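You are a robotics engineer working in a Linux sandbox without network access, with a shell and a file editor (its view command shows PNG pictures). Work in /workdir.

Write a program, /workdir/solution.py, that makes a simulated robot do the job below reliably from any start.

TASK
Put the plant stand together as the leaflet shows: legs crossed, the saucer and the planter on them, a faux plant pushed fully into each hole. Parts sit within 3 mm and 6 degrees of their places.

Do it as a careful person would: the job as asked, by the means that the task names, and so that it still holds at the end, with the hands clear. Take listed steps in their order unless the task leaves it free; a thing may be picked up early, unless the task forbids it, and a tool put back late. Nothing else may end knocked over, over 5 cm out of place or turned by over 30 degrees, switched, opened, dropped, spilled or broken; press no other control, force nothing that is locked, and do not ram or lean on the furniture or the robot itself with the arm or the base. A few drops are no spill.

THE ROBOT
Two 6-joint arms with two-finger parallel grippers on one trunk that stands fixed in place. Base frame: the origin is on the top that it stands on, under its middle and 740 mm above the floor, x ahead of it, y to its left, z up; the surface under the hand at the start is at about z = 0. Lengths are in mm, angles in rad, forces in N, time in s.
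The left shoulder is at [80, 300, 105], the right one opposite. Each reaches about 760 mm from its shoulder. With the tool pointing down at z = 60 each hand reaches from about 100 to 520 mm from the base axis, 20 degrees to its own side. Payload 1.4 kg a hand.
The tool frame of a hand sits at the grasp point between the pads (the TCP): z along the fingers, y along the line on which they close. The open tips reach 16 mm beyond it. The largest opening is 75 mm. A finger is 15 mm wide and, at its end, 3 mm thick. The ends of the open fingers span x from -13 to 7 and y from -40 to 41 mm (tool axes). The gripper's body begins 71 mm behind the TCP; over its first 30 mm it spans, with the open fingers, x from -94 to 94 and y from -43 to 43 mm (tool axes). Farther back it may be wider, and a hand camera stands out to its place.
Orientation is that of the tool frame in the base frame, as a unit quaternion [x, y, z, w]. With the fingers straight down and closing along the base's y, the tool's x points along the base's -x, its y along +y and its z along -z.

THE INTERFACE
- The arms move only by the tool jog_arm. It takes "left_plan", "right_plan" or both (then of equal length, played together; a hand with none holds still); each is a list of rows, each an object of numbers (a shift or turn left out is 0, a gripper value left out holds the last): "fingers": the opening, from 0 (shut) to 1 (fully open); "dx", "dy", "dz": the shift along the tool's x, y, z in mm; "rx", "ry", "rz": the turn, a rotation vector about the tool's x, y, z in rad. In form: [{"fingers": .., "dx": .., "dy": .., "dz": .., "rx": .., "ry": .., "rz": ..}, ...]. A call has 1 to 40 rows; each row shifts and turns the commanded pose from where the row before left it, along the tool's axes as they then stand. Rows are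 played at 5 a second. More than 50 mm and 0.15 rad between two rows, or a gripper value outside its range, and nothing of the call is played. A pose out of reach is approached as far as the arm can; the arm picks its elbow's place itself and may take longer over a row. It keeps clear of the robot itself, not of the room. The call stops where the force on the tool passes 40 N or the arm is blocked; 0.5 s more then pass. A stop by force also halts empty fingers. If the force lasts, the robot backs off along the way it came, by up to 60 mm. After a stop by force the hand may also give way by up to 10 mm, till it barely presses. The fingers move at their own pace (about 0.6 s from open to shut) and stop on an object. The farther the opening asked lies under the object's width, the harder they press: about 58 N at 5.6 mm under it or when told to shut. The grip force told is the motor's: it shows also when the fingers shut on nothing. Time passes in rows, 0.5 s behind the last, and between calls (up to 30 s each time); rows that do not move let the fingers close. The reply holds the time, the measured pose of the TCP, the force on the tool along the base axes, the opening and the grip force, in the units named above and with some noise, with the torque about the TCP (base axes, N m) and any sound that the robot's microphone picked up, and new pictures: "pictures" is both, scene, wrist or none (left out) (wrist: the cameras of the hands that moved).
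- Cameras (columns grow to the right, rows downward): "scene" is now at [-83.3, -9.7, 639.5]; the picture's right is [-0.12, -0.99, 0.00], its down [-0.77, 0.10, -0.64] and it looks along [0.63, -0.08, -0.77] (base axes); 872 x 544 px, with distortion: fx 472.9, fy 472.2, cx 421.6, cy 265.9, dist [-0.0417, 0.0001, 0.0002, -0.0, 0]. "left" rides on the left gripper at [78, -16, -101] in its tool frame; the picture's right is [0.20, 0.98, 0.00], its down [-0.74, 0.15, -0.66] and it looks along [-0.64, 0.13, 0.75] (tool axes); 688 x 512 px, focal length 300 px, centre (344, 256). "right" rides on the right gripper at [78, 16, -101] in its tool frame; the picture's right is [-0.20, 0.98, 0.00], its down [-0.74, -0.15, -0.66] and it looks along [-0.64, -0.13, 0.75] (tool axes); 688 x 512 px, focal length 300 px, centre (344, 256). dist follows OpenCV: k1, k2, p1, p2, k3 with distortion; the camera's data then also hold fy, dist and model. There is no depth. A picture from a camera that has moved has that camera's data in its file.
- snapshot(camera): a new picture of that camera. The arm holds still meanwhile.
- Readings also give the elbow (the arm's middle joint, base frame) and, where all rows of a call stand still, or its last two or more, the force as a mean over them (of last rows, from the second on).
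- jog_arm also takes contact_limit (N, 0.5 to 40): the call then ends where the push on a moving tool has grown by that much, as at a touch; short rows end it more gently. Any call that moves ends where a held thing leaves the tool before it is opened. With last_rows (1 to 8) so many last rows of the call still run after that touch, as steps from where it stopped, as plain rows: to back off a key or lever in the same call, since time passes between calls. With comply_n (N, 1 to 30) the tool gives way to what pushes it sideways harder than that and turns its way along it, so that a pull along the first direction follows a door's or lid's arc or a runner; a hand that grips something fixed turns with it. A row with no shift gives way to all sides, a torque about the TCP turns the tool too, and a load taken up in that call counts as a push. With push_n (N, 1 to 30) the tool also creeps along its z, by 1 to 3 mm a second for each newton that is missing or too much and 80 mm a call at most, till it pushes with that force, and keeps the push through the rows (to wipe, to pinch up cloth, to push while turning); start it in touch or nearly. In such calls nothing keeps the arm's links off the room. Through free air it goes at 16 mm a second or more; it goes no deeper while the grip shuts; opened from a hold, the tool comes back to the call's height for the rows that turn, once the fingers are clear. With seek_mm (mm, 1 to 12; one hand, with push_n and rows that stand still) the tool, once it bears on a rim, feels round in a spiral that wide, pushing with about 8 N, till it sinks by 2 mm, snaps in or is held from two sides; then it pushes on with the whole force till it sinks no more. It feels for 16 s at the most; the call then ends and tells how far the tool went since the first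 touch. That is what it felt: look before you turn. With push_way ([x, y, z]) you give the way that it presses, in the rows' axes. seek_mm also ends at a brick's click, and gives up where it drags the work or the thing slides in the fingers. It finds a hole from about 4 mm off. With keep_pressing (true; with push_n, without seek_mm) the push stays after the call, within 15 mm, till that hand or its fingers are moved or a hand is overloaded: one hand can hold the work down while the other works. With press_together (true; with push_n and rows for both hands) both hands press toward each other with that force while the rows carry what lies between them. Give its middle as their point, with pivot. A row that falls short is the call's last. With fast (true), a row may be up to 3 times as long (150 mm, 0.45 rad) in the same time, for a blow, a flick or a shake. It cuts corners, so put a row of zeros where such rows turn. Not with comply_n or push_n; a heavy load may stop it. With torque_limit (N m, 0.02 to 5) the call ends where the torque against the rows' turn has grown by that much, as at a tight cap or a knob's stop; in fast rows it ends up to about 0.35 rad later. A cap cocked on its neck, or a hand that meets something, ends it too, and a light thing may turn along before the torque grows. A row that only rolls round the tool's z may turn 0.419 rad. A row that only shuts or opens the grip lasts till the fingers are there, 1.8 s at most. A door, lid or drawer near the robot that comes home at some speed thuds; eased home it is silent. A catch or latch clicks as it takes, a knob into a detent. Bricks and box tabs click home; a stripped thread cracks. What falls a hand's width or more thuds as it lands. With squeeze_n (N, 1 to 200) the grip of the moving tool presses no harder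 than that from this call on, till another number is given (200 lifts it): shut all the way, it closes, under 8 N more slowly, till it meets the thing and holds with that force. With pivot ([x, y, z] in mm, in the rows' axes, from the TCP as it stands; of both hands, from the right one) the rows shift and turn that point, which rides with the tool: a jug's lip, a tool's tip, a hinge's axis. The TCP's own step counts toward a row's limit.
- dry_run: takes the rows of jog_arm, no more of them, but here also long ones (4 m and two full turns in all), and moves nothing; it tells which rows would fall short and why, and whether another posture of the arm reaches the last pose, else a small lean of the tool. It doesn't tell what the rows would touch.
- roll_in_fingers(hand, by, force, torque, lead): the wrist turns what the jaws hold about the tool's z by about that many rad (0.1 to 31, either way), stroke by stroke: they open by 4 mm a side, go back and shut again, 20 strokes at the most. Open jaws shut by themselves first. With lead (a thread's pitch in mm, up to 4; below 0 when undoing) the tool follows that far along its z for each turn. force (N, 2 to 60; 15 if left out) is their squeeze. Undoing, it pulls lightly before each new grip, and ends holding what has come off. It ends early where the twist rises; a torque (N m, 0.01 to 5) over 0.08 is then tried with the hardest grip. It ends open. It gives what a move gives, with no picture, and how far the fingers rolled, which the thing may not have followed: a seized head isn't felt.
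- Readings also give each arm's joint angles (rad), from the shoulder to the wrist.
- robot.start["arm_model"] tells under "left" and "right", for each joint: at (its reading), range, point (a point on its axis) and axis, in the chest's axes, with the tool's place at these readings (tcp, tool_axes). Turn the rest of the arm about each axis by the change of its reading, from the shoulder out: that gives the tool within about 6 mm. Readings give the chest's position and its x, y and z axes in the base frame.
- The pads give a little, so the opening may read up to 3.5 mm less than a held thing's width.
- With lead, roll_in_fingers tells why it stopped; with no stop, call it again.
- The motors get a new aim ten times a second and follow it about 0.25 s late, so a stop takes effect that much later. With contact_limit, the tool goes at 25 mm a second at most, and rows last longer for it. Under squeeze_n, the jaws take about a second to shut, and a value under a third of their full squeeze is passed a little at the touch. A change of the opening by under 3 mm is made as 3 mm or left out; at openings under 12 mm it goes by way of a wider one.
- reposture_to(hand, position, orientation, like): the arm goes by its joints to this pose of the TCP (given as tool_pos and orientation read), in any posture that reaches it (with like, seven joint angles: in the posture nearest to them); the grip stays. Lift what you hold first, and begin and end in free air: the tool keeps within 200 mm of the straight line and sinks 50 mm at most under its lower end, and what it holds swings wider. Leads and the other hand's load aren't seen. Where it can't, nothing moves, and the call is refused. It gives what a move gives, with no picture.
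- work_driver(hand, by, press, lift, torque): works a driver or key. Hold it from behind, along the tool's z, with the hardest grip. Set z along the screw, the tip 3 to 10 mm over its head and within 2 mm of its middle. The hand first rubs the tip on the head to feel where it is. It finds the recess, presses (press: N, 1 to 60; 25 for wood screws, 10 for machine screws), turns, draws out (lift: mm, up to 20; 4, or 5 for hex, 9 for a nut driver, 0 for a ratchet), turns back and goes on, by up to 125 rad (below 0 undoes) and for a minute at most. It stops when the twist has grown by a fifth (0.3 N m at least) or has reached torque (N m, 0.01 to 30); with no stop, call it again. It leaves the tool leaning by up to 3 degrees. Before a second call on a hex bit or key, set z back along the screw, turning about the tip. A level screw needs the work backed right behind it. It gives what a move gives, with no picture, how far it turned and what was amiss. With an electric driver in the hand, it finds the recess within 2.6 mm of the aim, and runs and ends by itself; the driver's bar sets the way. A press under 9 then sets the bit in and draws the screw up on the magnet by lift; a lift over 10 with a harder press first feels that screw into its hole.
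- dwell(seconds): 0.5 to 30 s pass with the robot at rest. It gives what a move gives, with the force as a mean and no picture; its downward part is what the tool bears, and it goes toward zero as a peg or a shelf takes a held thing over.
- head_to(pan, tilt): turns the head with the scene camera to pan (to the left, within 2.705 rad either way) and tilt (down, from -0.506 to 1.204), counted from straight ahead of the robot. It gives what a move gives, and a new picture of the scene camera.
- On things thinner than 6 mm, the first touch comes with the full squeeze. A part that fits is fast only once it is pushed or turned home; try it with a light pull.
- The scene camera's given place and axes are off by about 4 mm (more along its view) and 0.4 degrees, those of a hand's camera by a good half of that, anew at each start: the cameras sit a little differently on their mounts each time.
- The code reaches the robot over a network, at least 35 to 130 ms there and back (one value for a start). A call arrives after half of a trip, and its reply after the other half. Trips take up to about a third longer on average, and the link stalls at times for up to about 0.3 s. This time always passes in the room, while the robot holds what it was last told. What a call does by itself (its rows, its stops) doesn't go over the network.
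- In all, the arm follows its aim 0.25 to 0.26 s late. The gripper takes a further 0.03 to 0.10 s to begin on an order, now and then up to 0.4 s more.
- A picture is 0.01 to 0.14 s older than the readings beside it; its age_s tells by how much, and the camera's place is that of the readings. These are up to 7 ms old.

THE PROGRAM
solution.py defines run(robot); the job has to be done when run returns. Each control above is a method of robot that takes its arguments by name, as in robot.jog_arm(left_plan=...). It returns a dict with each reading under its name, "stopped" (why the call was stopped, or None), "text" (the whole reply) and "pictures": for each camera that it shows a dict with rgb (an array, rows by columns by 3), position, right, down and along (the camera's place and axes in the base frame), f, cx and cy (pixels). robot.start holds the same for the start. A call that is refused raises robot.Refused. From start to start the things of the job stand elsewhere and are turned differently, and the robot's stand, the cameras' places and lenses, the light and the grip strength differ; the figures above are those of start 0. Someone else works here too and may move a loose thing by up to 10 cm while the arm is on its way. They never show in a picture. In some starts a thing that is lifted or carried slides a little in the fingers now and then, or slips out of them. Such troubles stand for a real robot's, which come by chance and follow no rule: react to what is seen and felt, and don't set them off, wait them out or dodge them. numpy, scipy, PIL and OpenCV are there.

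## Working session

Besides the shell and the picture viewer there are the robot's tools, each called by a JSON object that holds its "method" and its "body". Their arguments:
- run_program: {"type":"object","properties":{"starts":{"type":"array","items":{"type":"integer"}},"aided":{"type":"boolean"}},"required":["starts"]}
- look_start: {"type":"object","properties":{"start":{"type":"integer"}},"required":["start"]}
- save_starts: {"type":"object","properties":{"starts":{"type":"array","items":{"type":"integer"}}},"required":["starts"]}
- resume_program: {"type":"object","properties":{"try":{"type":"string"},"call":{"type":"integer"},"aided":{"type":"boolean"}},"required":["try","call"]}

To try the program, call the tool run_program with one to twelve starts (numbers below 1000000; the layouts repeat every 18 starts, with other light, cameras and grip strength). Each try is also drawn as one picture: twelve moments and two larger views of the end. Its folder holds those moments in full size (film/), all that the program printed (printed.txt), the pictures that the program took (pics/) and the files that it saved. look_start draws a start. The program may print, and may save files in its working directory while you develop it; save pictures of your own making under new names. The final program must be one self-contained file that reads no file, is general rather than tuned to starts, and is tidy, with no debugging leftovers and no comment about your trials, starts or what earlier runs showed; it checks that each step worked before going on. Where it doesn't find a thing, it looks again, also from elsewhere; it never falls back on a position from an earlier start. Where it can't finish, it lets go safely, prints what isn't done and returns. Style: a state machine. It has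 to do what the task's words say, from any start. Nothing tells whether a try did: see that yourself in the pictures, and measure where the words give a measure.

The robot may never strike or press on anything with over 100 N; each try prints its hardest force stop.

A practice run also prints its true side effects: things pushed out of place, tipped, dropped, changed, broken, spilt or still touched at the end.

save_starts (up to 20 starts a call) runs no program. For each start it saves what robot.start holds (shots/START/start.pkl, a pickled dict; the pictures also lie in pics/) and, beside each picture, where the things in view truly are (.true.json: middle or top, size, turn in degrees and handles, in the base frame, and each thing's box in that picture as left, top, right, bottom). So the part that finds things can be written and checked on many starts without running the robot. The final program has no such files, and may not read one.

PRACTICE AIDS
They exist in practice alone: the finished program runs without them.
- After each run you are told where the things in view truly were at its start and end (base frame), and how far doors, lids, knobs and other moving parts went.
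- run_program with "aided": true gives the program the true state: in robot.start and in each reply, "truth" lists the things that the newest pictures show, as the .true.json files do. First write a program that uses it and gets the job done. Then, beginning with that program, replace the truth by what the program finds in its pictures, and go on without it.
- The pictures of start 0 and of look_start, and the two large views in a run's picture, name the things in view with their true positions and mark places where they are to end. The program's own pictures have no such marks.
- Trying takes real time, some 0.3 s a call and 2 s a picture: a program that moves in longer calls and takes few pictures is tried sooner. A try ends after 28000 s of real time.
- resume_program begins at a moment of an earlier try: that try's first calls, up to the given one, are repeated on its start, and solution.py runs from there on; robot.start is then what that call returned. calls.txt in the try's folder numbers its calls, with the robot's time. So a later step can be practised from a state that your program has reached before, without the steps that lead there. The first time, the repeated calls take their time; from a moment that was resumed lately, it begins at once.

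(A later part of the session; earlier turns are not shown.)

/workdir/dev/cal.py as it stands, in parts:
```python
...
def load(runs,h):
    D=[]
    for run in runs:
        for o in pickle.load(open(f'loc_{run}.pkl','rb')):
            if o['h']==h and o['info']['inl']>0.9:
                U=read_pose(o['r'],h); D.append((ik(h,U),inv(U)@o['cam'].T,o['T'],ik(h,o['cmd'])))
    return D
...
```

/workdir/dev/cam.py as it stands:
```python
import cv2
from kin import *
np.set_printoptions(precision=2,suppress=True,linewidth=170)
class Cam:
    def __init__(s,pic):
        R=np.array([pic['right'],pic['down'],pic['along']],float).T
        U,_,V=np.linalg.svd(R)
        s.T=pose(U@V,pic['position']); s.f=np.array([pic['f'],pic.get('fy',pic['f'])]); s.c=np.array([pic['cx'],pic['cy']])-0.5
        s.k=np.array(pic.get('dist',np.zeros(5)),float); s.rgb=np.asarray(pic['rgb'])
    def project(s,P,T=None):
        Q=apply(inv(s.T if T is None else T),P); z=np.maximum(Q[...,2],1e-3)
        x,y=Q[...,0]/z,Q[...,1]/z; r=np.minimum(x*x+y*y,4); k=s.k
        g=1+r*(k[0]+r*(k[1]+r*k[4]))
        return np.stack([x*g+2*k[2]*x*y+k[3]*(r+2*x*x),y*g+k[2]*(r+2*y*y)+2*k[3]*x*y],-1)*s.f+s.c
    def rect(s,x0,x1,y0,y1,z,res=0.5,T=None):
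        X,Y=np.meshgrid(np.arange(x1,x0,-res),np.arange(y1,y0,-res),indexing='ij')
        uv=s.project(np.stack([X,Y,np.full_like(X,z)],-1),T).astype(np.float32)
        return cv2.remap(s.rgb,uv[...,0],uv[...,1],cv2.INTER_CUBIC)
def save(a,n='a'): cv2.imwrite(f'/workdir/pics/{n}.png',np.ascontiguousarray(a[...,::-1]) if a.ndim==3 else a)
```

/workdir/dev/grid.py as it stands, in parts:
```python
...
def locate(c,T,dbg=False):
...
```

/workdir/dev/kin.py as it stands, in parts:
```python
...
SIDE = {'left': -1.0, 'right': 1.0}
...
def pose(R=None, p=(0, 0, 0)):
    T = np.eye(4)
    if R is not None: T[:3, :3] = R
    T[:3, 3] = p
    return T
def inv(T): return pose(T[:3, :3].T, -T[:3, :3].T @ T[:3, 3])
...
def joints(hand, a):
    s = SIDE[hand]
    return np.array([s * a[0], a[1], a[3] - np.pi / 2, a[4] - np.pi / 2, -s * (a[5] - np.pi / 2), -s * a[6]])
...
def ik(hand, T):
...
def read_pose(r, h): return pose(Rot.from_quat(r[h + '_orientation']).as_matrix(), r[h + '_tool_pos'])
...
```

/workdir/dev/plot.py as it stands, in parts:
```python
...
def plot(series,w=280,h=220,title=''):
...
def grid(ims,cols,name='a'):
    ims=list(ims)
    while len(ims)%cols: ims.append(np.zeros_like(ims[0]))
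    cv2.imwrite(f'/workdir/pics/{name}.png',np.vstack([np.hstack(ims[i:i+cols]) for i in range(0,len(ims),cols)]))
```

View /workdir/pics/a.png

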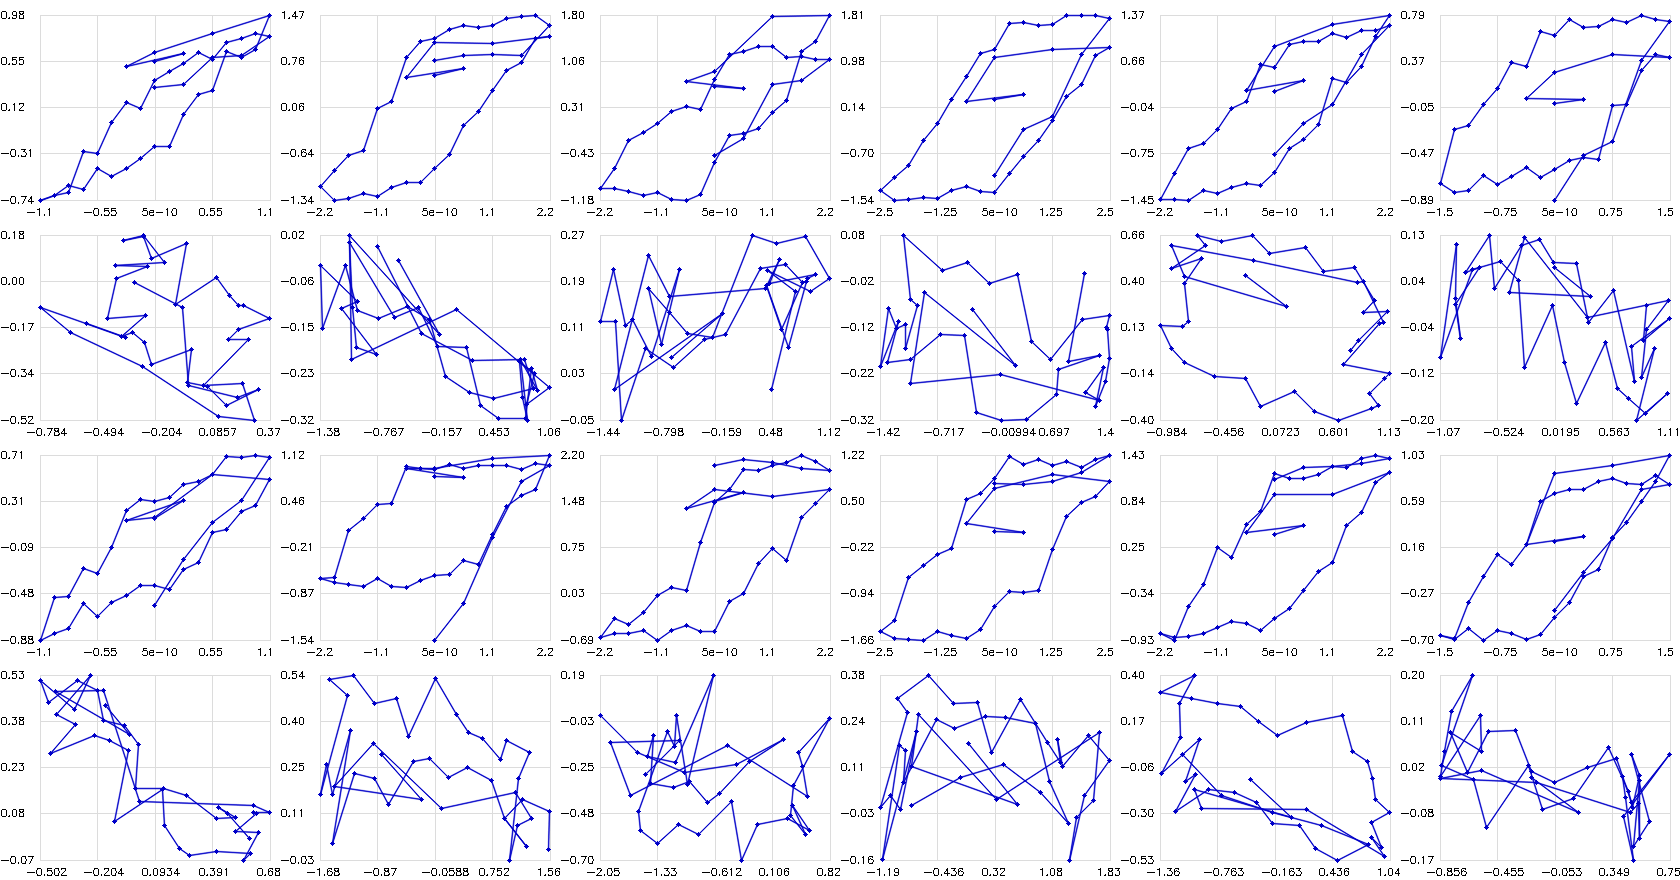

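```bash
cd /workdir/dev; cat > h2.py <<'E'
from grid import *
import pickle,plot
np.set_printoptions(precision=5)
L=[l for l in pickle.load(open('../runs/009_start11/log.pkl','rb')) if 'a' in l]
for l in L[5:9]:
    r=l['r']; p=r['pictures']['left']
    print(r['left_tool_pos'],r['left_orientation'],r['left_joint angles'],r['left_elbow'],p['position'],p['right'],p['along'],p['age_s'])
print(L[5]['r']['text'])
M=pose(None,[368,3,6]); ims=[]; out={}
for k,h in enumerate(SIDE):
    Q=[];C=[];T=[];A=[]
    prev=None
    for l in L:
        c=Cam(l['r']['pictures'][h]); U=read_pose(l['r'],h)
        t,info=locate(c,inv(M)@c.T if prev is None else prev@c.T)
        if prev is not None: t[:2,3]-=np.round((t[:2,3]-(prev@c.T)[:2,3])/20)*20
        else:
            t[:2,3]+=info['cell'][1:]; prev=t@inv(c.T)
        Q.append(ik(h,U)); C.append(ik(h,l['cmd'][h])); T.append((M@t,c.T,U)); A.append(joints(h,l['r'][h+'_joint angles']))
    out[h]=np.array(Q),np.array(C),np.array(T),np.array(A)
pickle.dump(out,open('hyst.pkl','wb'))
E
python3 h2.py
```

```text
[296.2, 180.5, 189.0] [0.22, 0.962, 0.082, 0.137] [0.606, -0.026, 0.0, 1.595, 1.372, 1.826, 0.131] [71.0, 293.1, 369.1] [191.9 190.9 262.9] [0.2172 0.9617 0.1674] [ 0.8361 -0.0948 -0.5404] 0.036
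[296.0, 180.4, 188.9] [0.22, 0.962, 0.082, 0.137] [0.606, -0.026, 0.0, 1.595, 1.372, 1.824, 0.131] [71.0, 293.1, 369.1] [191.8 190.9 262.9] [0.2179 0.9616 0.167 ] [ 0.8358 -0.0955 -0.5406] 0.041
[295.8, 180.0, 189.0] [0.221, 0.962, 0.081, 0.137] [0.607, -0.026, 0.0, 1.595, 1.372, 1.824, 0.131] [71.0, 293.1, 369.1] [191.5 190.8 262.9] [0.2201 0.9611 0.1666] [ 0.8355 -0.0976 -0.5408] 0.023
[295.5, 179.5, 188.7] [0.222, 0.962, 0.081, 0.138] [0.609, -0.028, 0.0, 1.597, 1.372, 1.824, 0.131] [70.1, 293.0, 368.8] [191.1 190.5 262.8] [0.2217 0.9609 0.1659] [ 0.8358 -0.0996 -0.5401] 0.039
clock: 20.4
left_tool_pos: [296.2, 180.5, 189.0]
left_orientation: [0.22, 0.962, 0.082, 0.137]
left_contact_force: [1.1, -0.2, 3.1]
left_mean force: [-0.06, 0.56, 1.55]
left_wrist_torque: [-0.02, 0.01, -0.11]
left_width: 74.9
left_finger_force: 0.0
left_joint angles: [0.606, -0.026, 0.0, 1.595, 1.372, 1.826, 0.131]
left_elbow: [71.0, 293.1, 369.1]
right_tool_pos: [387.9, -127.5, 181.4]
right_orientation: [-0.249, 0.95, 0.01, 0.19]
right_contact_force: [-1.0, -1.5, -0.3]
right_mean force: [-1.94, -2.17, -0.73]
right_wrist_torque: [0.02, -0.09, -0.06]
right_width: 74.9
right_finger_force: 0.0
right_joint angles: [0.52, 0.222, 0.0, 1.356, 1.189, 1.651, -0.007]
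right_elbow: [128.0, -260.9, 363.0]
left joints allow a turn about the tool's z of: [2.269, -1.92]
right joints allow a turn about the tool's z of: [2.094, -2.094]
chest position: [0.1, -0.0, 105.0]
chest axes: [[1.0, 0.0, 0.0], [0.0, 1.0, 0.0], [0.0, 0.0, 1.0]]
head pan, tilt: [-0.173, 0.941]
```

```bash
cd /workdir/dev; cat > h3.py <<'E'
from cam import *
import pickle,plot
ims=[]
for h,(Q,C,T,A) in pickle.load(open('hyst.pkl','rb')).items():
    m=np.array([inv(u)@c for t,c,u in T]); mount=pose(Rot.from_matrix(m[:,:3,:3]).mean().as_matrix(),m[:,:3,3].mean(0))
    Q=np.array([ik(h,c@inv(mount)) for t,c,u in T]); G=np.array([ik(h,t@inv(mount)) for t,c,u in T])
    G-=(G-Q).mean(0); D=np.degrees
    ims+=[plot.plot([(D(C[:,j]-C[0,j]),D(Q[:,j]-C[0,j])),(D(C[:,j]-C[0,j]),D(G[:,j]-C[0,j]))]) for j in range(6)]
    ims+=[plot.plot([(D(Q[:,j]-C[0,j]),D(G[:,j]-Q[:,j]))]) for j in range(6)]
    print(D((Q-A).std(0)),D((Q-A).mean(0)))
plot.grid(ims,6)
E
python3 h3.py && echo ok
```

```text
[0.04 0.03 0.05 0.04 0.04 0.04] [ 0.01  0.01 -0.01  0.   -0.01 -0.01]
[0.04 0.04 0.05 0.05 0.04 0.04] [-0.01 -0.02  0.01 -0.    0.02  0.  ]
ok
```

View /workdir/pics/a.png

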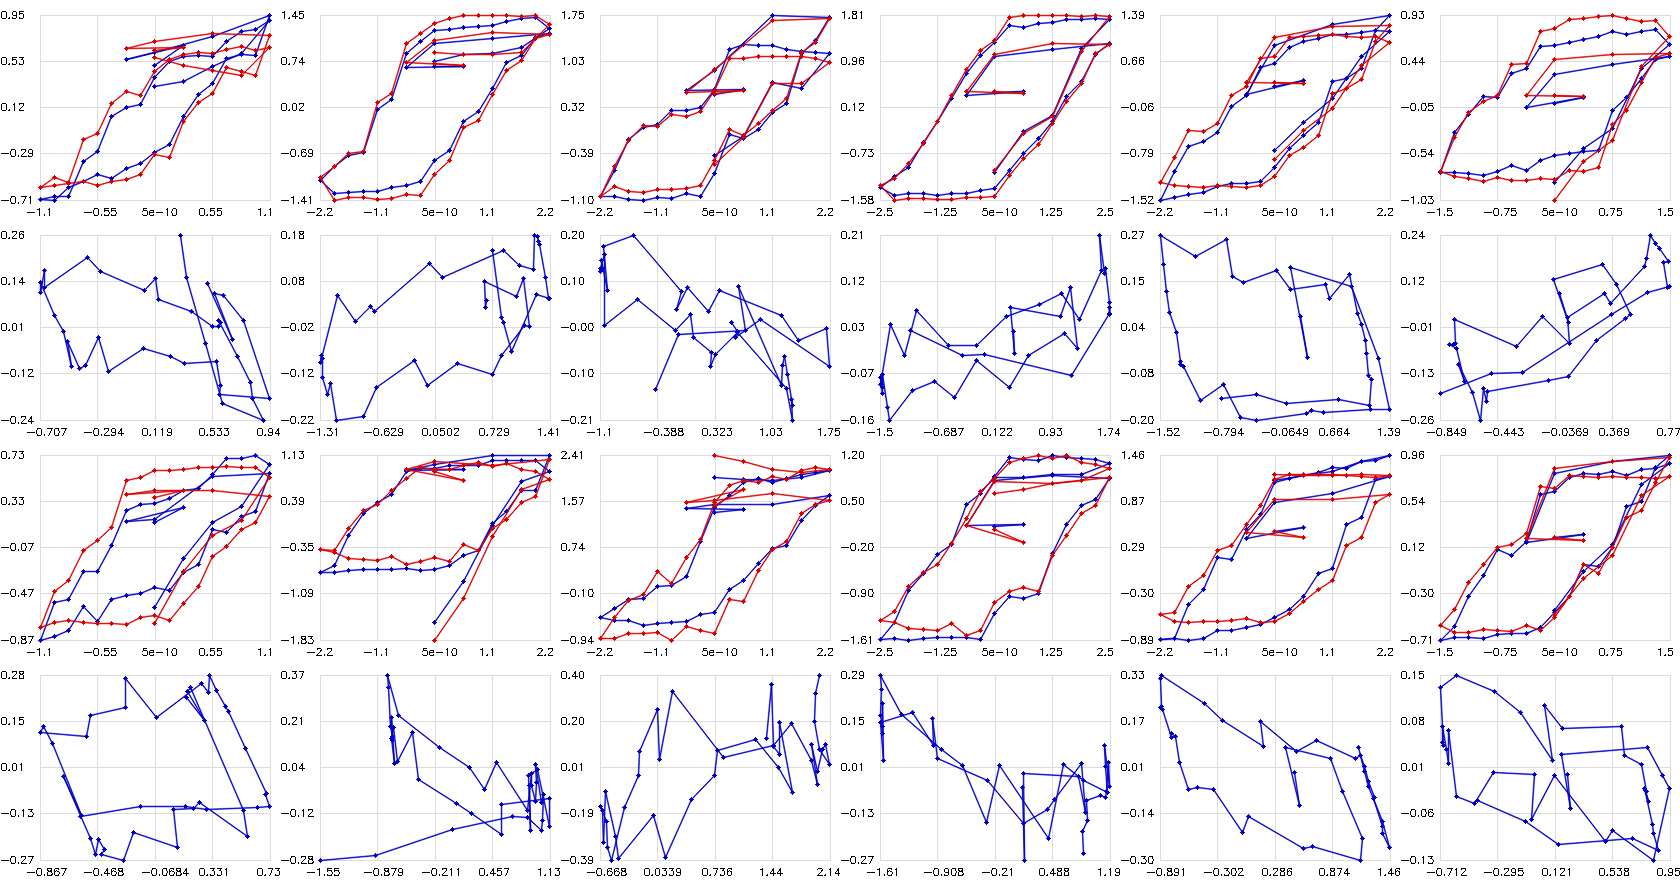

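```bash
mkdir -p /workdir/src; cd /workdir/src; cat > a_geometry.py <<'E'
import cv2
import numpy as np
from scipy.ndimage import map_coordinates

# ---------------------------------------------------------------- geometry

DEG = np.pi / 180
X, Y, Z = np.eye(3)


def rot(v):
    return cv2.Rodrigues(np.asarray(v, float))[0]


def rotvec(R):
    return cv2.Rodrigues(np.ascontiguousarray(R))[0].ravel()


def pose(R=None, p=(0, 0, 0)):
    """A 4 x 4 pose, or a stack of them."""
    R, p = np.eye(3) if R is None else np.asarray(R), np.asarray(p, float)
    T = np.zeros(np.broadcast_shapes(R.shape[:-2], p.shape[:-1]) + (4, 4))
    T[..., :3, :3], T[..., :3, 3], T[..., 3, 3] = R, p, 1
    return T


def shift(x=0.0, y=0.0, z=0.0):
    return pose(None, np.stack(np.broadcast_arrays(x, y, z), -1))


def turn(axis, angle):
    """The turn about the x, y or z axis (0, 1, 2) as a pose."""
    angle = np.asarray(angle, float)
    i, j = (axis + 1) % 3, (axis + 2) % 3
    T = np.zeros(angle.shape + (4, 4))
    T[..., axis, axis] = T[..., 3, 3] = 1
    T[..., i, i] = T[..., j, j] = np.cos(angle)
    T[..., j, i] = np.sin(angle)
    T[..., i, j] = -T[..., j, i]
    return T


def inv(T):
    R = np.swapaxes(T[..., :3, :3], -1, -2)
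    return pose(R, -(R @ T[..., :3, 3:])[..., 0])


def apply(T, P):
    return np.asarray(P, float) @ T[:3, :3].T + T[:3, 3]


def nudge(T, x):
    """T turned by x[:3] about its own origin and shifted by x[3:], both in the outer axes."""
    return pose(rot(x[:3]) @ T[:3, :3], T[:3, 3] + x[3:])


def gap(A, B):
    """The nudge that takes A to B."""
    return np.r_[rotvec(B[:3, :3] @ A[:3, :3].T), B[:3, 3] - A[:3, 3]]


def norm(v):
    return np.linalg.norm(v, axis=-1)


def unit(v):
    return v / np.maximum(norm(v), 1e-12)[..., None]


def wrap(angle, period=2 * np.pi):
    return (angle + period / 2) % period - period / 2


def heading(T):
    return np.arctan2(T[1, 0], T[0, 0])


def tilt(T):
    return np.arccos(np.clip(T[2, 2], -1, 1))


def frame_of(right, down, along, position):
    U, _, V = np.linalg.svd(np.array([right, down, along], float).T)
    return pose(U @ V, position)


def from_quaternion(quaternion, position):
    v, w = np.array(quaternion[:3], float), quaternion[3]
    return pose(rot(unit(v) * 2 * np.arctan2(norm(v), w)), position)


def spread(degrees, mm):
    """Standard deviations of a nudge."""
    return np.r_[np.broadcast_to(degrees, 3) * DEG, np.broadcast_to(mm, 3)]


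# ---------------------------------------------------------------- kinematics
# Joints: yaw, shoulder, elbow, wrist pitch, wrist yaw, roll. At zero the upper arm stands
# upright and the tool points down. Positions count from the arm's own first joint.

SIDE = {'left': 1.0, 'right': -1.0}
LOW = np.array([-2.55, -1.535, -1.535, -3.106, -1.535, -2.059])
HIGH = np.array([2.55, 2.059, 1.483, -0.035, 1.535, 2.059])
AXES = (2, 1, 1, 1, 0, 2)
DOWN = pose(np.diag([-1.0, 1.0, -1.0]))
LINKS = np.array([shift(), shift(20), shift(z=264), shift(245, 0, 60), shift(z=-74), shift(),
                  DOWN @ shift(44, 0, 166.3)])


def arm_root(hand):
    return shift(60, 300 * SIDE[hand], 105)


def chain(q, links=LINKS):
    """The frames of the six links and of the tool, for one posture or a stack of them."""
    frames, T = [], links[0]
    for i, axis in enumerate(AXES):
        frames.append(T @ turn(axis, q[..., i]))
        T = frames[-1] @ links[i + 1]
    return frames + [T]


def inverse_kinematics(T):
    """The posture for a tool pose of the ideal arm; NaN where it is too far."""
    wrist = T @ inv(LINKS[6])
    x, y, z = np.moveaxis(wrist[..., :3, 3], -1, 0)
    yaw = np.arctan2(y, x)
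    M = turn(2, -yaw) @ wrist
    pitch = np.arctan2(M[..., 0, 2], M[..., 2, 2])
    r, z = np.hypot(x, y) - 20 + 74 * np.sin(pitch), z + 74 * np.cos(pitch)
    span = np.hypot(r, z)
    with np.errstate(invalid='ignore'):
        shoulder = np.arctan2(r, z) - np.arccos((264**2 + span**2 - 245**2 - 60**2) / (528 * span))
    fore = np.arctan2(60, 245) - np.arctan2(z - 264 * np.cos(shoulder), r - 264 * np.sin(shoulder))
    return np.stack([yaw, shoulder, fore - shoulder, wrap(pitch - fore + np.pi / 2) - np.pi / 2,
                     np.arcsin(np.clip(-M[..., 1, 2], -1, 1)),
                     np.arctan2(M[..., 1, 0], M[..., 1, 1])], -1)


def joint_room(q):
    """How far a posture is from the nearest joint limit."""
    return np.nan_to_num(np.minimum(q - LOW, HIGH - q).min(-1), nan=-1.0)


def tool_pose(position, azimuth=0.0, lean=0.0, side=0.0, roll=0.0):
    return (pose(None, position) @ turn(2, azimuth) @ turn(1, -np.asarray(lean)) @ turn(0, side)
            @ turn(2, roll) @ DOWN)


E
cat > b_vision.py <<'E'
# ---------------------------------------------------------------- pictures
# The world frame is the board's: its origin is the middle of the board's top, x points away
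# from the robot. The grid printed on the board tells where each picture was taken from.

BOARD = np.array([150.0, 300.0])
GRID = 20.0
TABLE = -6.0
STEP = np.array([1e-4] * 3 + [1e-2] * 3)


class View:
    """A picture with its lens and its camera's pose T."""

    def __init__(self, camera, picture):
        self.camera = camera
        self.rgb = np.asarray(picture['rgb'])
        self.size = np.array(self.rgb.shape[1::-1])
        self.T = frame_of(*(picture[k] for k in ('right', 'down', 'along', 'position')))
        self.f = np.array([picture['f'], picture.get('fy', picture['f'])])
        self.c = np.array([picture['cx'], picture['cy']]) - 0.5
        self.k = np.array(picture.get('dist', np.zeros(5)), float)

    def distortion(self, p):
        x, y, k = p[..., 0], p[..., 1], self.k
        r = np.minimum(x * x + y * y, 4)
        skew = np.stack([2 * k[2] * x * y + k[3] * (r + 2 * x * x),
                         2 * k[3] * x * y + k[2] * (r + 2 * y * y)], -1)
        return (1 + r * (k[0] + r * (k[1] + r * k[4])))[..., None], skew

    def project(self, P, T=None):
        Q = apply(inv(self.T if T is None else T), P)
        p = Q[..., :2] / np.maximum(Q[..., 2:], 1e-3)
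        if self.k.any():
            gain, skew = self.distortion(p)
            p = p * gain + skew
        return p * self.f + self.c

    def rays(self, uv):
        """Directions in the camera's axes."""
        p = seen = (uv - self.c) / self.f
        for _ in range(5 if self.k.any() else 0):
            gain, skew = self.distortion(p)
            p = (seen - skew) / gain
        return np.concatenate([p, np.ones_like(p[..., :1])], -1)

    def inside(self, uv, border=3):
        return ((uv > border) & (uv < self.size - 1 - border)).all(-1)

    def pixels(self, stride=1):
        return np.stack(np.meshgrid(*(np.arange(0.0, n, stride) for n in self.size)), -1)

    def colours(self, blur=1.0):
        """Log red and log blue against green, and log green."""
        L = np.log(cv2.GaussianBlur(self.rgb.astype(np.float32), (0, 0), blur) + 4)
        return np.stack([L[..., 0] - L[..., 1], L[..., 2] - L[..., 1], L[..., 1]], -1)

    def top_view(self, image, xs, ys, z=0.0):
        """The image laid out on a level plane, rows along x; NaN where it doesn't reach."""
        P = np.stack(np.broadcast_arrays(xs[:, None], ys[None], z), -1)
        uv = self.project(P).astype(np.float32)
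        out = cv2.remap(image.astype(np.float32), uv, None, cv2.INTER_LINEAR)
        out[~self.inside(uv)] = np.nan
        return out


def on_plane(rays, T, z=0.0):
    d = rays @ T[:3, :3].T
    return T[:3, 3] + d * ((z - T[2, 3]) / np.minimum(d[..., 2], -1e-3))[..., None]


def board_pixels(view, slack):
    """The mask of the pixels that show the blue board."""
    colours = view.colours(1.5)
    blue, light = colours[..., 1] - colours[..., 0], colours[..., 2]
    near = (abs(on_plane(view.rays(view.pixels(4)), view.T)[..., :2]) < BOARD + slack).all(-1)
    near = cv2.resize(near.astype(np.uint8), tuple(view.size), interpolation=cv2.INTER_NEAREST) > 0
    near &= light > np.percentile(light[::4, ::4], 90) - 1.1
    if near.sum() < 1500:
        return np.zeros_like(near)
    return near & (blue > np.percentile(blue[near], 88) - 0.14)


def grid_points(view, mask):
    """Points on the thin bright lines under a mask, with the lines' normals."""
    mask = cv2.erode(mask.astype(np.uint8), np.ones((7, 7))) > 0
    if mask.sum() < 1000:
        return np.zeros((0, 2)), np.zeros((0, 2))
    grey = np.log(view.rgb.astype(np.float32) @ np.float32([0.4, 0.45, 0.15]) + 8)
    grey = cv2.GaussianBlur(grey, (0, 0), 1.1)
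    gx, gy, xx, yy, xy = (cv2.Sobel(grey, cv2.CV_32F, i, j) / (8 if i + j == 1 else 4)
                          for i, j in ((1, 0), (0, 1), (2, 0), (0, 2), (1, 1)))
    weight = np.maximum(-(xx + yy), 0) * mask
    angle = 0.5 * np.arctan2(cv2.GaussianBlur(-2 * xy * weight, (0, 0), 2.5),
                             cv2.GaussianBlur((yy - xx) * weight, (0, 0), 2.5))[mask]
    nx, ny = np.cos(angle), np.sin(angle)
    bend = -(xx[mask] * nx * nx + 2 * xy[mask] * nx * ny + yy[mask] * ny * ny)
    offset = (gx[mask] * nx + gy[mask] * ny) / np.maximum(bend, 1e-6)
    keep = (bend > max(6.3 * np.median(abs(xy[mask])), 0.001)) & (abs(offset) < 0.55)
    normals = np.c_[nx, ny][keep]
    return np.argwhere(mask)[keep, ::-1] + normals * offset[keep, None], normals


def square_to_grid(rays, planes, T):
    """A rough pose put right by the directions, the spacing and the phase of the grid lines."""
    R, rows = T[:3, :3], np.arange(len(rays))
    for scale in (0.15, 0.1, 0.06, 0.04, 0.03, 0.03, 0.02, 0.02):
        N = planes @ R.T
        along = np.argmin(abs(N[:, :2]), 1)
        error, J = N[rows, along], np.cross(N, np.eye(3)[along])
        W = J.T / (1 + (error / scale)**2)**2
        R = rot(-np.linalg.solve(W @ J + 0.1 * np.eye(3), W @ error)) @ R
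    P = on_plane(rays, pose(R, T[:3, 3]))[:, :2] - T[:2, 3]
    weight = np.exp(-(norm(P - np.median(P, 0)) / 130)**2) * (abs(error) < 0.12)
    scales = np.linspace(0.9, 1.1, 81)
    waves = np.array([np.exp(2j * np.pi / GRID * np.outer(scales, P[along != a, a]))
                      @ weight[along != a] for a in (0, 1)])
    best = np.argmax(abs(waves).sum(0))
    xy = T[:2, 3] + wrap(-np.angle(waves[:, best]) * GRID / (2 * np.pi) - T[:2, 3], GRID)
    return pose(R, np.r_[xy, T[2, 3] * scales[best]])


def locate_on_grid(view, rough=False):
    """The camera's pose, up to whole grid cells, and its information matrix; or None."""
    view.board = board_pixels(view, 20 if rough else 0)
    uv, normals = grid_points(view, view.board)
    if len(uv) < 200:
        return None
    rays = view.rays(uv)
    planes = unit(np.cross(rays, view.rays(uv + normals[:, ::-1] * [1, -1])))
    T = square_to_grid(rays, planes, view.T) if rough else view.T
    N = abs(planes @ T[:3, :3].T)[:, :2]
    keep = N.min(1) < 0.12
    uv, normals, rays, across = uv[keep], normals[keep], rays[keep], np.argmax(N[keep], 1)
    if len(uv) < 200:
        return None
    P, rows = on_plane(rays, T), np.arange(len(uv))
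    remote = norm(P - np.median(P, 0))
    prior = np.diag(spread(2, 10)**-2.0)
    for scale, radius in ((4, 80), (3, 120), (2, 200), (1.5, 400), (1, 900), (0.7, 900), (0.6, 900)):
        P = on_plane(rays, T)
        P[rows, across] -= wrap(P[rows, across], GRID)
        error, *moved = (((view.project(P, nudge(T, x)) - uv) * normals).sum(1)
                         for x in np.r_[[np.zeros(6)], np.diag(STEP)])
        J = (np.array(moved) - error).T / STEP
        W = J.T / (1 + (error / scale)**2)**2 * (remote < radius)
        T = nudge(T, -np.linalg.solve(W @ J + prior, W @ error))
    fitting = abs(error) < 1
    if fitting.mean() < 0.7 or np.bincount(across[fitting], minlength=2).min() < 40:
        return None
    T[:2, 3] = view.T[:2, 3] + wrap(T[:2, 3] - view.T[:2, 3], GRID)
    return T, W @ J + prior


def cell_shift(views):
    """The shift by whole grid cells that best fits the board's outline in these views."""
    xs, ys = np.arange(-228.0, 230, 4), np.arange(-378.0, 380, 4)
    evidence = 0
    for view in views:
        colours = view.colours(1.5)
        tint = colours - np.median(colours[view.board], 0)
        blue = tint[..., 1] - tint[..., 0]
        votes = (3.0 * (abs(blue) < 0.1) - (blue < -0.25)) * (tint[..., 2] > -0.5)
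        evidence = evidence + np.nan_to_num(view.top_view(votes, xs, ys))
    shifts = GRID * np.array([(i, j) for i in range(-3, 4) for j in range(-3, 4)])
    scores = [evidence[abs(xs + x) < BOARD[0]][:, abs(ys + y) < BOARD[1]].sum() - np.hypot(x, y)
              for x, y in shifts]
    return shifts[np.argmax(scores)]


def find_board(view):
    """The board's rough pose in the frame that the view is given in."""
    colours, cell, best = view.colours(1.5), 6.0, (-np.inf, None)
    axis = np.arange(-900, 900, cell)
    blue = view.top_view(colours[..., 1] - colours[..., 0], axis + 350, axis, -TABLE)
    blue = np.nan_to_num(np.clip(blue - np.nanmedian(blue), -0.1, 0.45))
    for angle in np.arange(-88, 90, 2.0):
        M = cv2.getRotationMatrix2D((len(axis) / 2,) * 2, -angle, 1)
        turned = cv2.warpAffine(blue, M, blue.shape)
        inner, outer = (cv2.boxFilter(turned, -1, tuple((2 * (BOARD[::-1] + m) // cell).astype(int) | 1),
                                      normalize=False) for m in (0, 30))
        score = np.where(np.hypot(axis[:, None], axis) < 350, 3 * inner - 2 * outer, -np.inf)
        i, j = np.unravel_index(np.argmax(score), score.shape)
        if score[i, j] > best[0]:
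            best = score[i, j], shift(350, 0, -TABLE) @ turn(2, angle * DEG) @ shift(axis[i], axis[j])
    return best[1]


def strongest_edges(image, uv, normals, reach):
    """Where an image falls most steeply along each normal, and by how much per pixel."""
    steps = np.arange(-reach - 1, reach + 1.1, 0.5)
    line = uv[:, None] + steps[:, None] * normals[:, None]
    values = map_coordinates(image, [line[..., 1], line[..., 0]], order=1, mode='nearest')
    fall = values[:, :-2] - values[:, 2:]
    k = 1 + np.argmax(fall[:, 1:-1] * (1 - 0.5 * (steps[2:-2] / (reach + 1))**2), 1)
    a, b, c = (fall[np.arange(len(k)), k + i] for i in (-1, 0, 1))
    offset = steps[k + 1] + np.clip(0.25 * (a - c) / np.minimum(a - 2 * b + c, -1e-9), -0.5, 0.5)
    return offset, b


def camera_mount(hand):
    s = SIDE[hand]
    return frame_of([0.203 * s, 0.9792, 0], [-0.7388, 0.1532 * s, -0.6563],
                    [-0.6427, 0.1333 * s, 0.7545], [78.2, -16.2 * s, -100.3])


FINGER_OUTLINE = np.array([[-29.93, 37.43, -16], [-5.8, 37.43, 15.39], [6.26, 37.43, 15.01],
                           [6.26, 40.09, 15.01], [6.71, 44.57, -12.28], [6.77, 58.22, -45]])


def fit_mount(hand, views):
    """The pose of a hand's camera on its tool, from the outline of the open fingers."""
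    dark = -cv2.GaussianBlur(np.mean([v.rgb.mean(2) for v in views], 0), (0, 0), 0.7)
    pieces = [(a + t * (b - a), b - a) for a, b, n in zip(FINGER_OUTLINE, FINGER_OUTLINE[1:], (14, 4, 2, 14, 14))
              for t in 0.08 + 0.84 * (np.arange(n) + 0.5) / n]
    P, D = (np.r_[np.array(part), np.array(part) * [1, -1, 1]] for part in zip(*pieces))
    side, project = np.sign(P[:, 1:2]), views[0].project
    nominal, x, prior = camera_mount(hand), np.zeros(6), (0.3 / spread(0.2, 2.5))**2
    for reach in (14, 14, 10, 6, 4, 3, 2, 2):
        uv = project(P, nudge(nominal, x))
        normals = unit(project(P + 0.01 * D, nudge(nominal, x)) - uv)[:, ::-1] * [1, -1] * side
        offset, fall = strongest_edges(dark, uv, normals, reach)
        J = np.array([((project(P, nudge(nominal, x + d)) - uv) * normals).sum(1)
                      for d in np.diag(STEP)]).T / STEP
        dx = np.zeros(6)
        for _ in range(5):
            W = J.T * (fall > 8) / (1 + ((offset - J @ dx) / max(0.4, reach / 5))**2)
            dx = np.linalg.solve(W @ J + np.diag(prior), W @ offset - prior * x)
        x += dx
    return nudge(nominal, x)


E
cat > c_calib.py <<'E'
# ---------------------------------------------------------------- calibration

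class Calibration:
    """Where the tool truly is. Learned from the hand camera's poses on the grid.

    The unknowns are a nudge of each link, the share of a joint's lag behind its command that
    is give in its gear, and how far the joints sag under the arm's weight.
    """

    def __init__(self, hand, base):
        self.root = base @ arm_root(hand)
        self.mount = camera_mount(hand)
        links = np.tile(spread(0.5, 0.3), (7, 1))
        links[0], links[6] = spread(1.5, 7), spread(0.2, 0.7)
        links[np.arange(6), AXES] = 2.5 * DEG
        self.expected = np.r_[np.zeros(42), 0.3, 0.1, 0.1, 0.1, 0.15, 0.1, np.zeros(6)]
        self.prior = np.r_[links.ravel(), [0.08] * 6, [0.005] * 6]**-2.0
        self.samples = []
        self.adopt(self.expected)

    def adopt(self, x):
        self.x, self.give, self.sag = x, x[42:48], x[48:]
        self.links = LINKS @ [nudge(np.eye(4), link) for link in x[:42].reshape(7, 6)]
        self.links[0] = self.root @ self.links[0]

    @staticmethod
    def weight(q):
        """The pull of gravity on each joint, roughly and as a share of its most."""
        upper, fore, hand = np.moveaxis(np.cumsum(q[..., 1:4], -1), -1, 0)
        wrist = -np.sin(hand) * np.cos(q[..., 4])
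        elbow = 0.75 * np.cos(fore - 0.24) + 0.25 * wrist
        return np.stack([0 * hand, 0.65 * np.sin(upper) + 0.35 * elbow, elbow, wrist,
                         -np.cos(hand) * np.sin(q[..., 4]), 0 * hand], -1)

    def posture(self, read, sent):
        return read - self.give * (sent - read)

    def frames(self, q):
        return chain(q + self.sag * self.weight(q), self.links)

    def tool(self, q):
        return self.frames(q)[6]

    def solve(self, T, rounds=4):
        """The postures that put the tool at T."""
        ideal = inv(self.root) @ T
        for _ in range(rounds):
            q = np.clip(inverse_kinematics(ideal), LOW - 0.2, HIGH + 0.2)
            ideal = chain(q)[6] @ inv(self.tool(q)) @ T
        q = inverse_kinematics(ideal)
        missed = norm(self.tool(q)[..., :3, 3] - T[..., :3, 3]) > 1
        return np.where(missed[..., None], np.nan, q)

    def fit(self, wrapped=False):
        """Fit the samples, the newest ones most closely. Wrapped: whole grid cells don't count."""
        read, sent, seen, information = map(np.array, zip(*self.samples))
        age = np.minimum(np.arange(len(read))[::-1], 0 if wrapped else 6)
        floor = np.outer(1.0 if wrapped else 0.25 + age / 8, spread(0.08, 0.5))[..., None]**2 * np.eye(6)
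        W = np.linalg.inv(np.linalg.inv(information) + floor)
        for blur in (1e4, 1e4, 100, 10, 1, 1) if wrapped else (1, 1):
            q = self.posture(read, sent)
            frames = self.frames(q)
            camera = frames[6] @ self.mount
            error = np.array([gap(a, b) for a, b in zip(camera, seen)])
            if wrapped:
                error[:, 3:5] = wrap(error[:, 3:5], GRID)
            J = np.zeros((len(q), 6, 54))
            for i, F in enumerate(frames):
                axes = (F @ turn(AXES[i], -q[:, i]) if i < 6 else F)[:, :3, :3]
                J[:, :3, 6 * i:6 * i + 3] = J[:, 3:, 6 * i + 3:6 * i + 6] = axes
                J[:, 3:, 6 * i:6 * i + 3] = np.cross(axes, camera[:, :3, 3:] - F[:, :3, 3:], axis=1)
            joints = J[..., 6 * np.arange(6) + AXES]
            J[..., 42:48], J[..., 48:] = joints * (read - sent)[:, None], joints * self.weight(q)[:, None]
            V = np.linalg.inv(np.linalg.inv(W) + np.diag([0, 0, 0, blur - 1, blur - 1, 0]))
            misfit = np.einsum('ni,nij,nj->n', error, V, error)
            JV = np.swapaxes(J, 1, 2) @ (V / (1 + misfit / max(30, 3 * np.median(misfit)))[:, None, None])
            self.adopt(self.x + np.linalg.solve((JV @ J).sum(0) + np.diag(self.prior),
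                                                (JV @ error[..., None]).sum(0)[:, 0]
                                                - self.prior * (self.x - self.expected)))
        return error


E
cd ../dev; cat > lib.py <<'E'
import glob,pickle,sys,time,json,os
for f in sorted(glob.glob('/workdir/src/[a-x]_*.py')): exec(compile(open(f).read(),f,'exec'))
np.set_printoptions(precision=2,suppress=True,linewidth=170)
def save(a,n='a'): cv2.imwrite(f'/workdir/pics/{n}.png',np.ascontiguousarray(a[...,::-1]) if a.ndim==3 else a)
def truth(n):
    D={}
    for f in sorted(glob.glob(f'/workdir/shots/{n}/pics/*.true.json')):
        for t in json.load(open(f))['things']: D[(t['name'],tuple(t['centre']))]=t
    return list(D.values())
E
cat > t1.py <<'E'
from lib import *
for f in sorted(glob.glob('../shots/*/start.pkl')):
    n=int(f.split('/')[2]); S=pickle.load(open(f,'rb')); v=View('scene',S['pictures']['scene']); t=time.time()
    B=find_board(v); T0=v.T; v.T=inv(B)@T0; o=locate_on_grid(v,True)
    if o is None: print(n,'fail',B[:3,3]); continue
    v.T=o[0]; c=cell_shift([v]); v.T[:2,3]+=c
    M=T0@inv(v.T); b=[t for t in truth(n) if 'board' in t['name']][0]['centre']
    print(n,B[:2,3]-b[:2],round(heading(B)/DEG),c,M[:3,3]-[b[0],b[1],6],rotvec(M[:3,:3])/DEG,np.sqrt(np.diag(np.linalg.inv(o[1])))/spread(1,1),round(time.time()-t,2))
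E
python3 t1.py
```

```text
0 fail [362.  12.   6.]
1 [ 6. -1.] 0 [0. 0.] [ 2.52 -1.64 -0.1 ] [-0.31 -0.28 -0.14] [0.11 0.16 0.06 1.64 1.64 1.52] 0.18
10 [ 0. -7.] 0 [0. 0.] [ 1.31 -4.59 -1.33] [-0.    0.    0.06] [0.09 0.12 0.06 1.11 1.36 1.26] 0.17
11 [-6. -9.] 0 [0. 0.] [-2.2  -5.47 -5.44] [-0.2   0.55  0.07] [0.16 0.36 0.09 3.69 2.27 3.03] 0.17
12 fail [362. 108.   6.]
13 [-12.  -7.] 0 [-20. -20.] [-3.21  0.26 -4.05] [-0.18  0.5  -0.37] [0.11 0.15 0.06 1.5  1.63 1.44] 0.18
14 fail [362. 114.   6.]
15 fail [362.  54.   6.]
16 [-6. -7.] 0 [-20.   0.] [-2.66 -3.98 -0.9 ] [-0.23  1.49 -0.17] [0.14 0.26 0.08 2.58 2.03 2.28] 0.18
17 [ 0. -7.] 0 [0. 0.] [ 1.18 -4.32 -0.21] [-0.05 -0.32  0.06] [0.1  0.1  0.06 0.97 1.48 1.07] 0.18
18 fail [362.   6.   6.]
19 [6. 5.] 0 [-20.   0.] [0.57 2.11 2.34] [-0.78  2.16 -0.09] [0.22 0.47 0.12 4.51 3.02 4.07] 0.17
2 fail [356. 108.   6.]
22 fail [380. 108.   6.]
23 [-6. 13.] 0 [-20.  20.] [-1.82  6.84 -2.08] [0.68 1.19 0.49] [0.21 0.4  0.13 4.01 3.11 3.65] 0.17
26 [ 2. -5.] 0 [0. 0.] [ 9.56 -0.94 -5.19] [-0.06 -0.33 -0.18] [0.13 0.14 0.07 1.43 1.97 1.37] 0.17
28 fail [368. 108.   6.]
3 fail [362. 102.   6.]
36 fail [368.   0.   6.]
4 [-6. -7.] 0 [0. 0.] [-3.88 -3.81 -2.65] [-0.48  0.31  0.3 ] [0.11 0.19 0.06 1.98 1.6  1.74] 0.17
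40 fail [368.  96.   6.]
5 fail [374. 204.   6.]
6 [-6. -1.] 0 [0. 0.] [-3.39 -0.47 -1.64] [ 0.42 -0.13  0.02] [0.07 0.12 0.04 1.19 1.04 1.07] 0.17
7 [-6.  1.] 0 [0. 0.] [-7.92 -2.57  1.44] [-0.1   0.09 -0.03] [0.07 0.1  0.04 0.99 0.97 0.88] 0.18
8 [-10.   1.] 0 [-20.   0.] [-3.64  1.04 -2.89] [ 0.22  0.62 -0.1 ] [0.13 0.22 0.07 2.19 1.81 1.99] 0.18
9 fail [368. -90.   6.]
```

```bash
cd /workdir/dev; cat > t2.py <<'E'
from lib import *
ims=[]
for n in (0,3,9,7):
    S=pickle.load(open(f'../shots/{n}/start.pkl','rb')); v=View('scene',S['pictures']['scene'])
    B=find_board(v); v.T=inv(B)@v.T; m=board_pixels(v,20); uv,nn=grid_points(v,m)
    c=v.project([0,0,0]).astype(int); a=v.rgb.copy(); b=a.copy(); b[~m]//=2
    for u in uv: b[int(u[1]+.5),int(u[0]+.5)]=(255,0,0)
    f=lambda a:cv2.resize(a[c[1]-70:c[1]+90,c[0]-210:c[0]+210],None,fx=2,fy=2,interpolation=cv2.INTER_NEAREST)
    ims.append(np.hstack([f(a),f(b)])); print(len(uv))
save(np.vstack(ims))
E
python3 t2.py
```

```text
3163
1241
1345
2273
```

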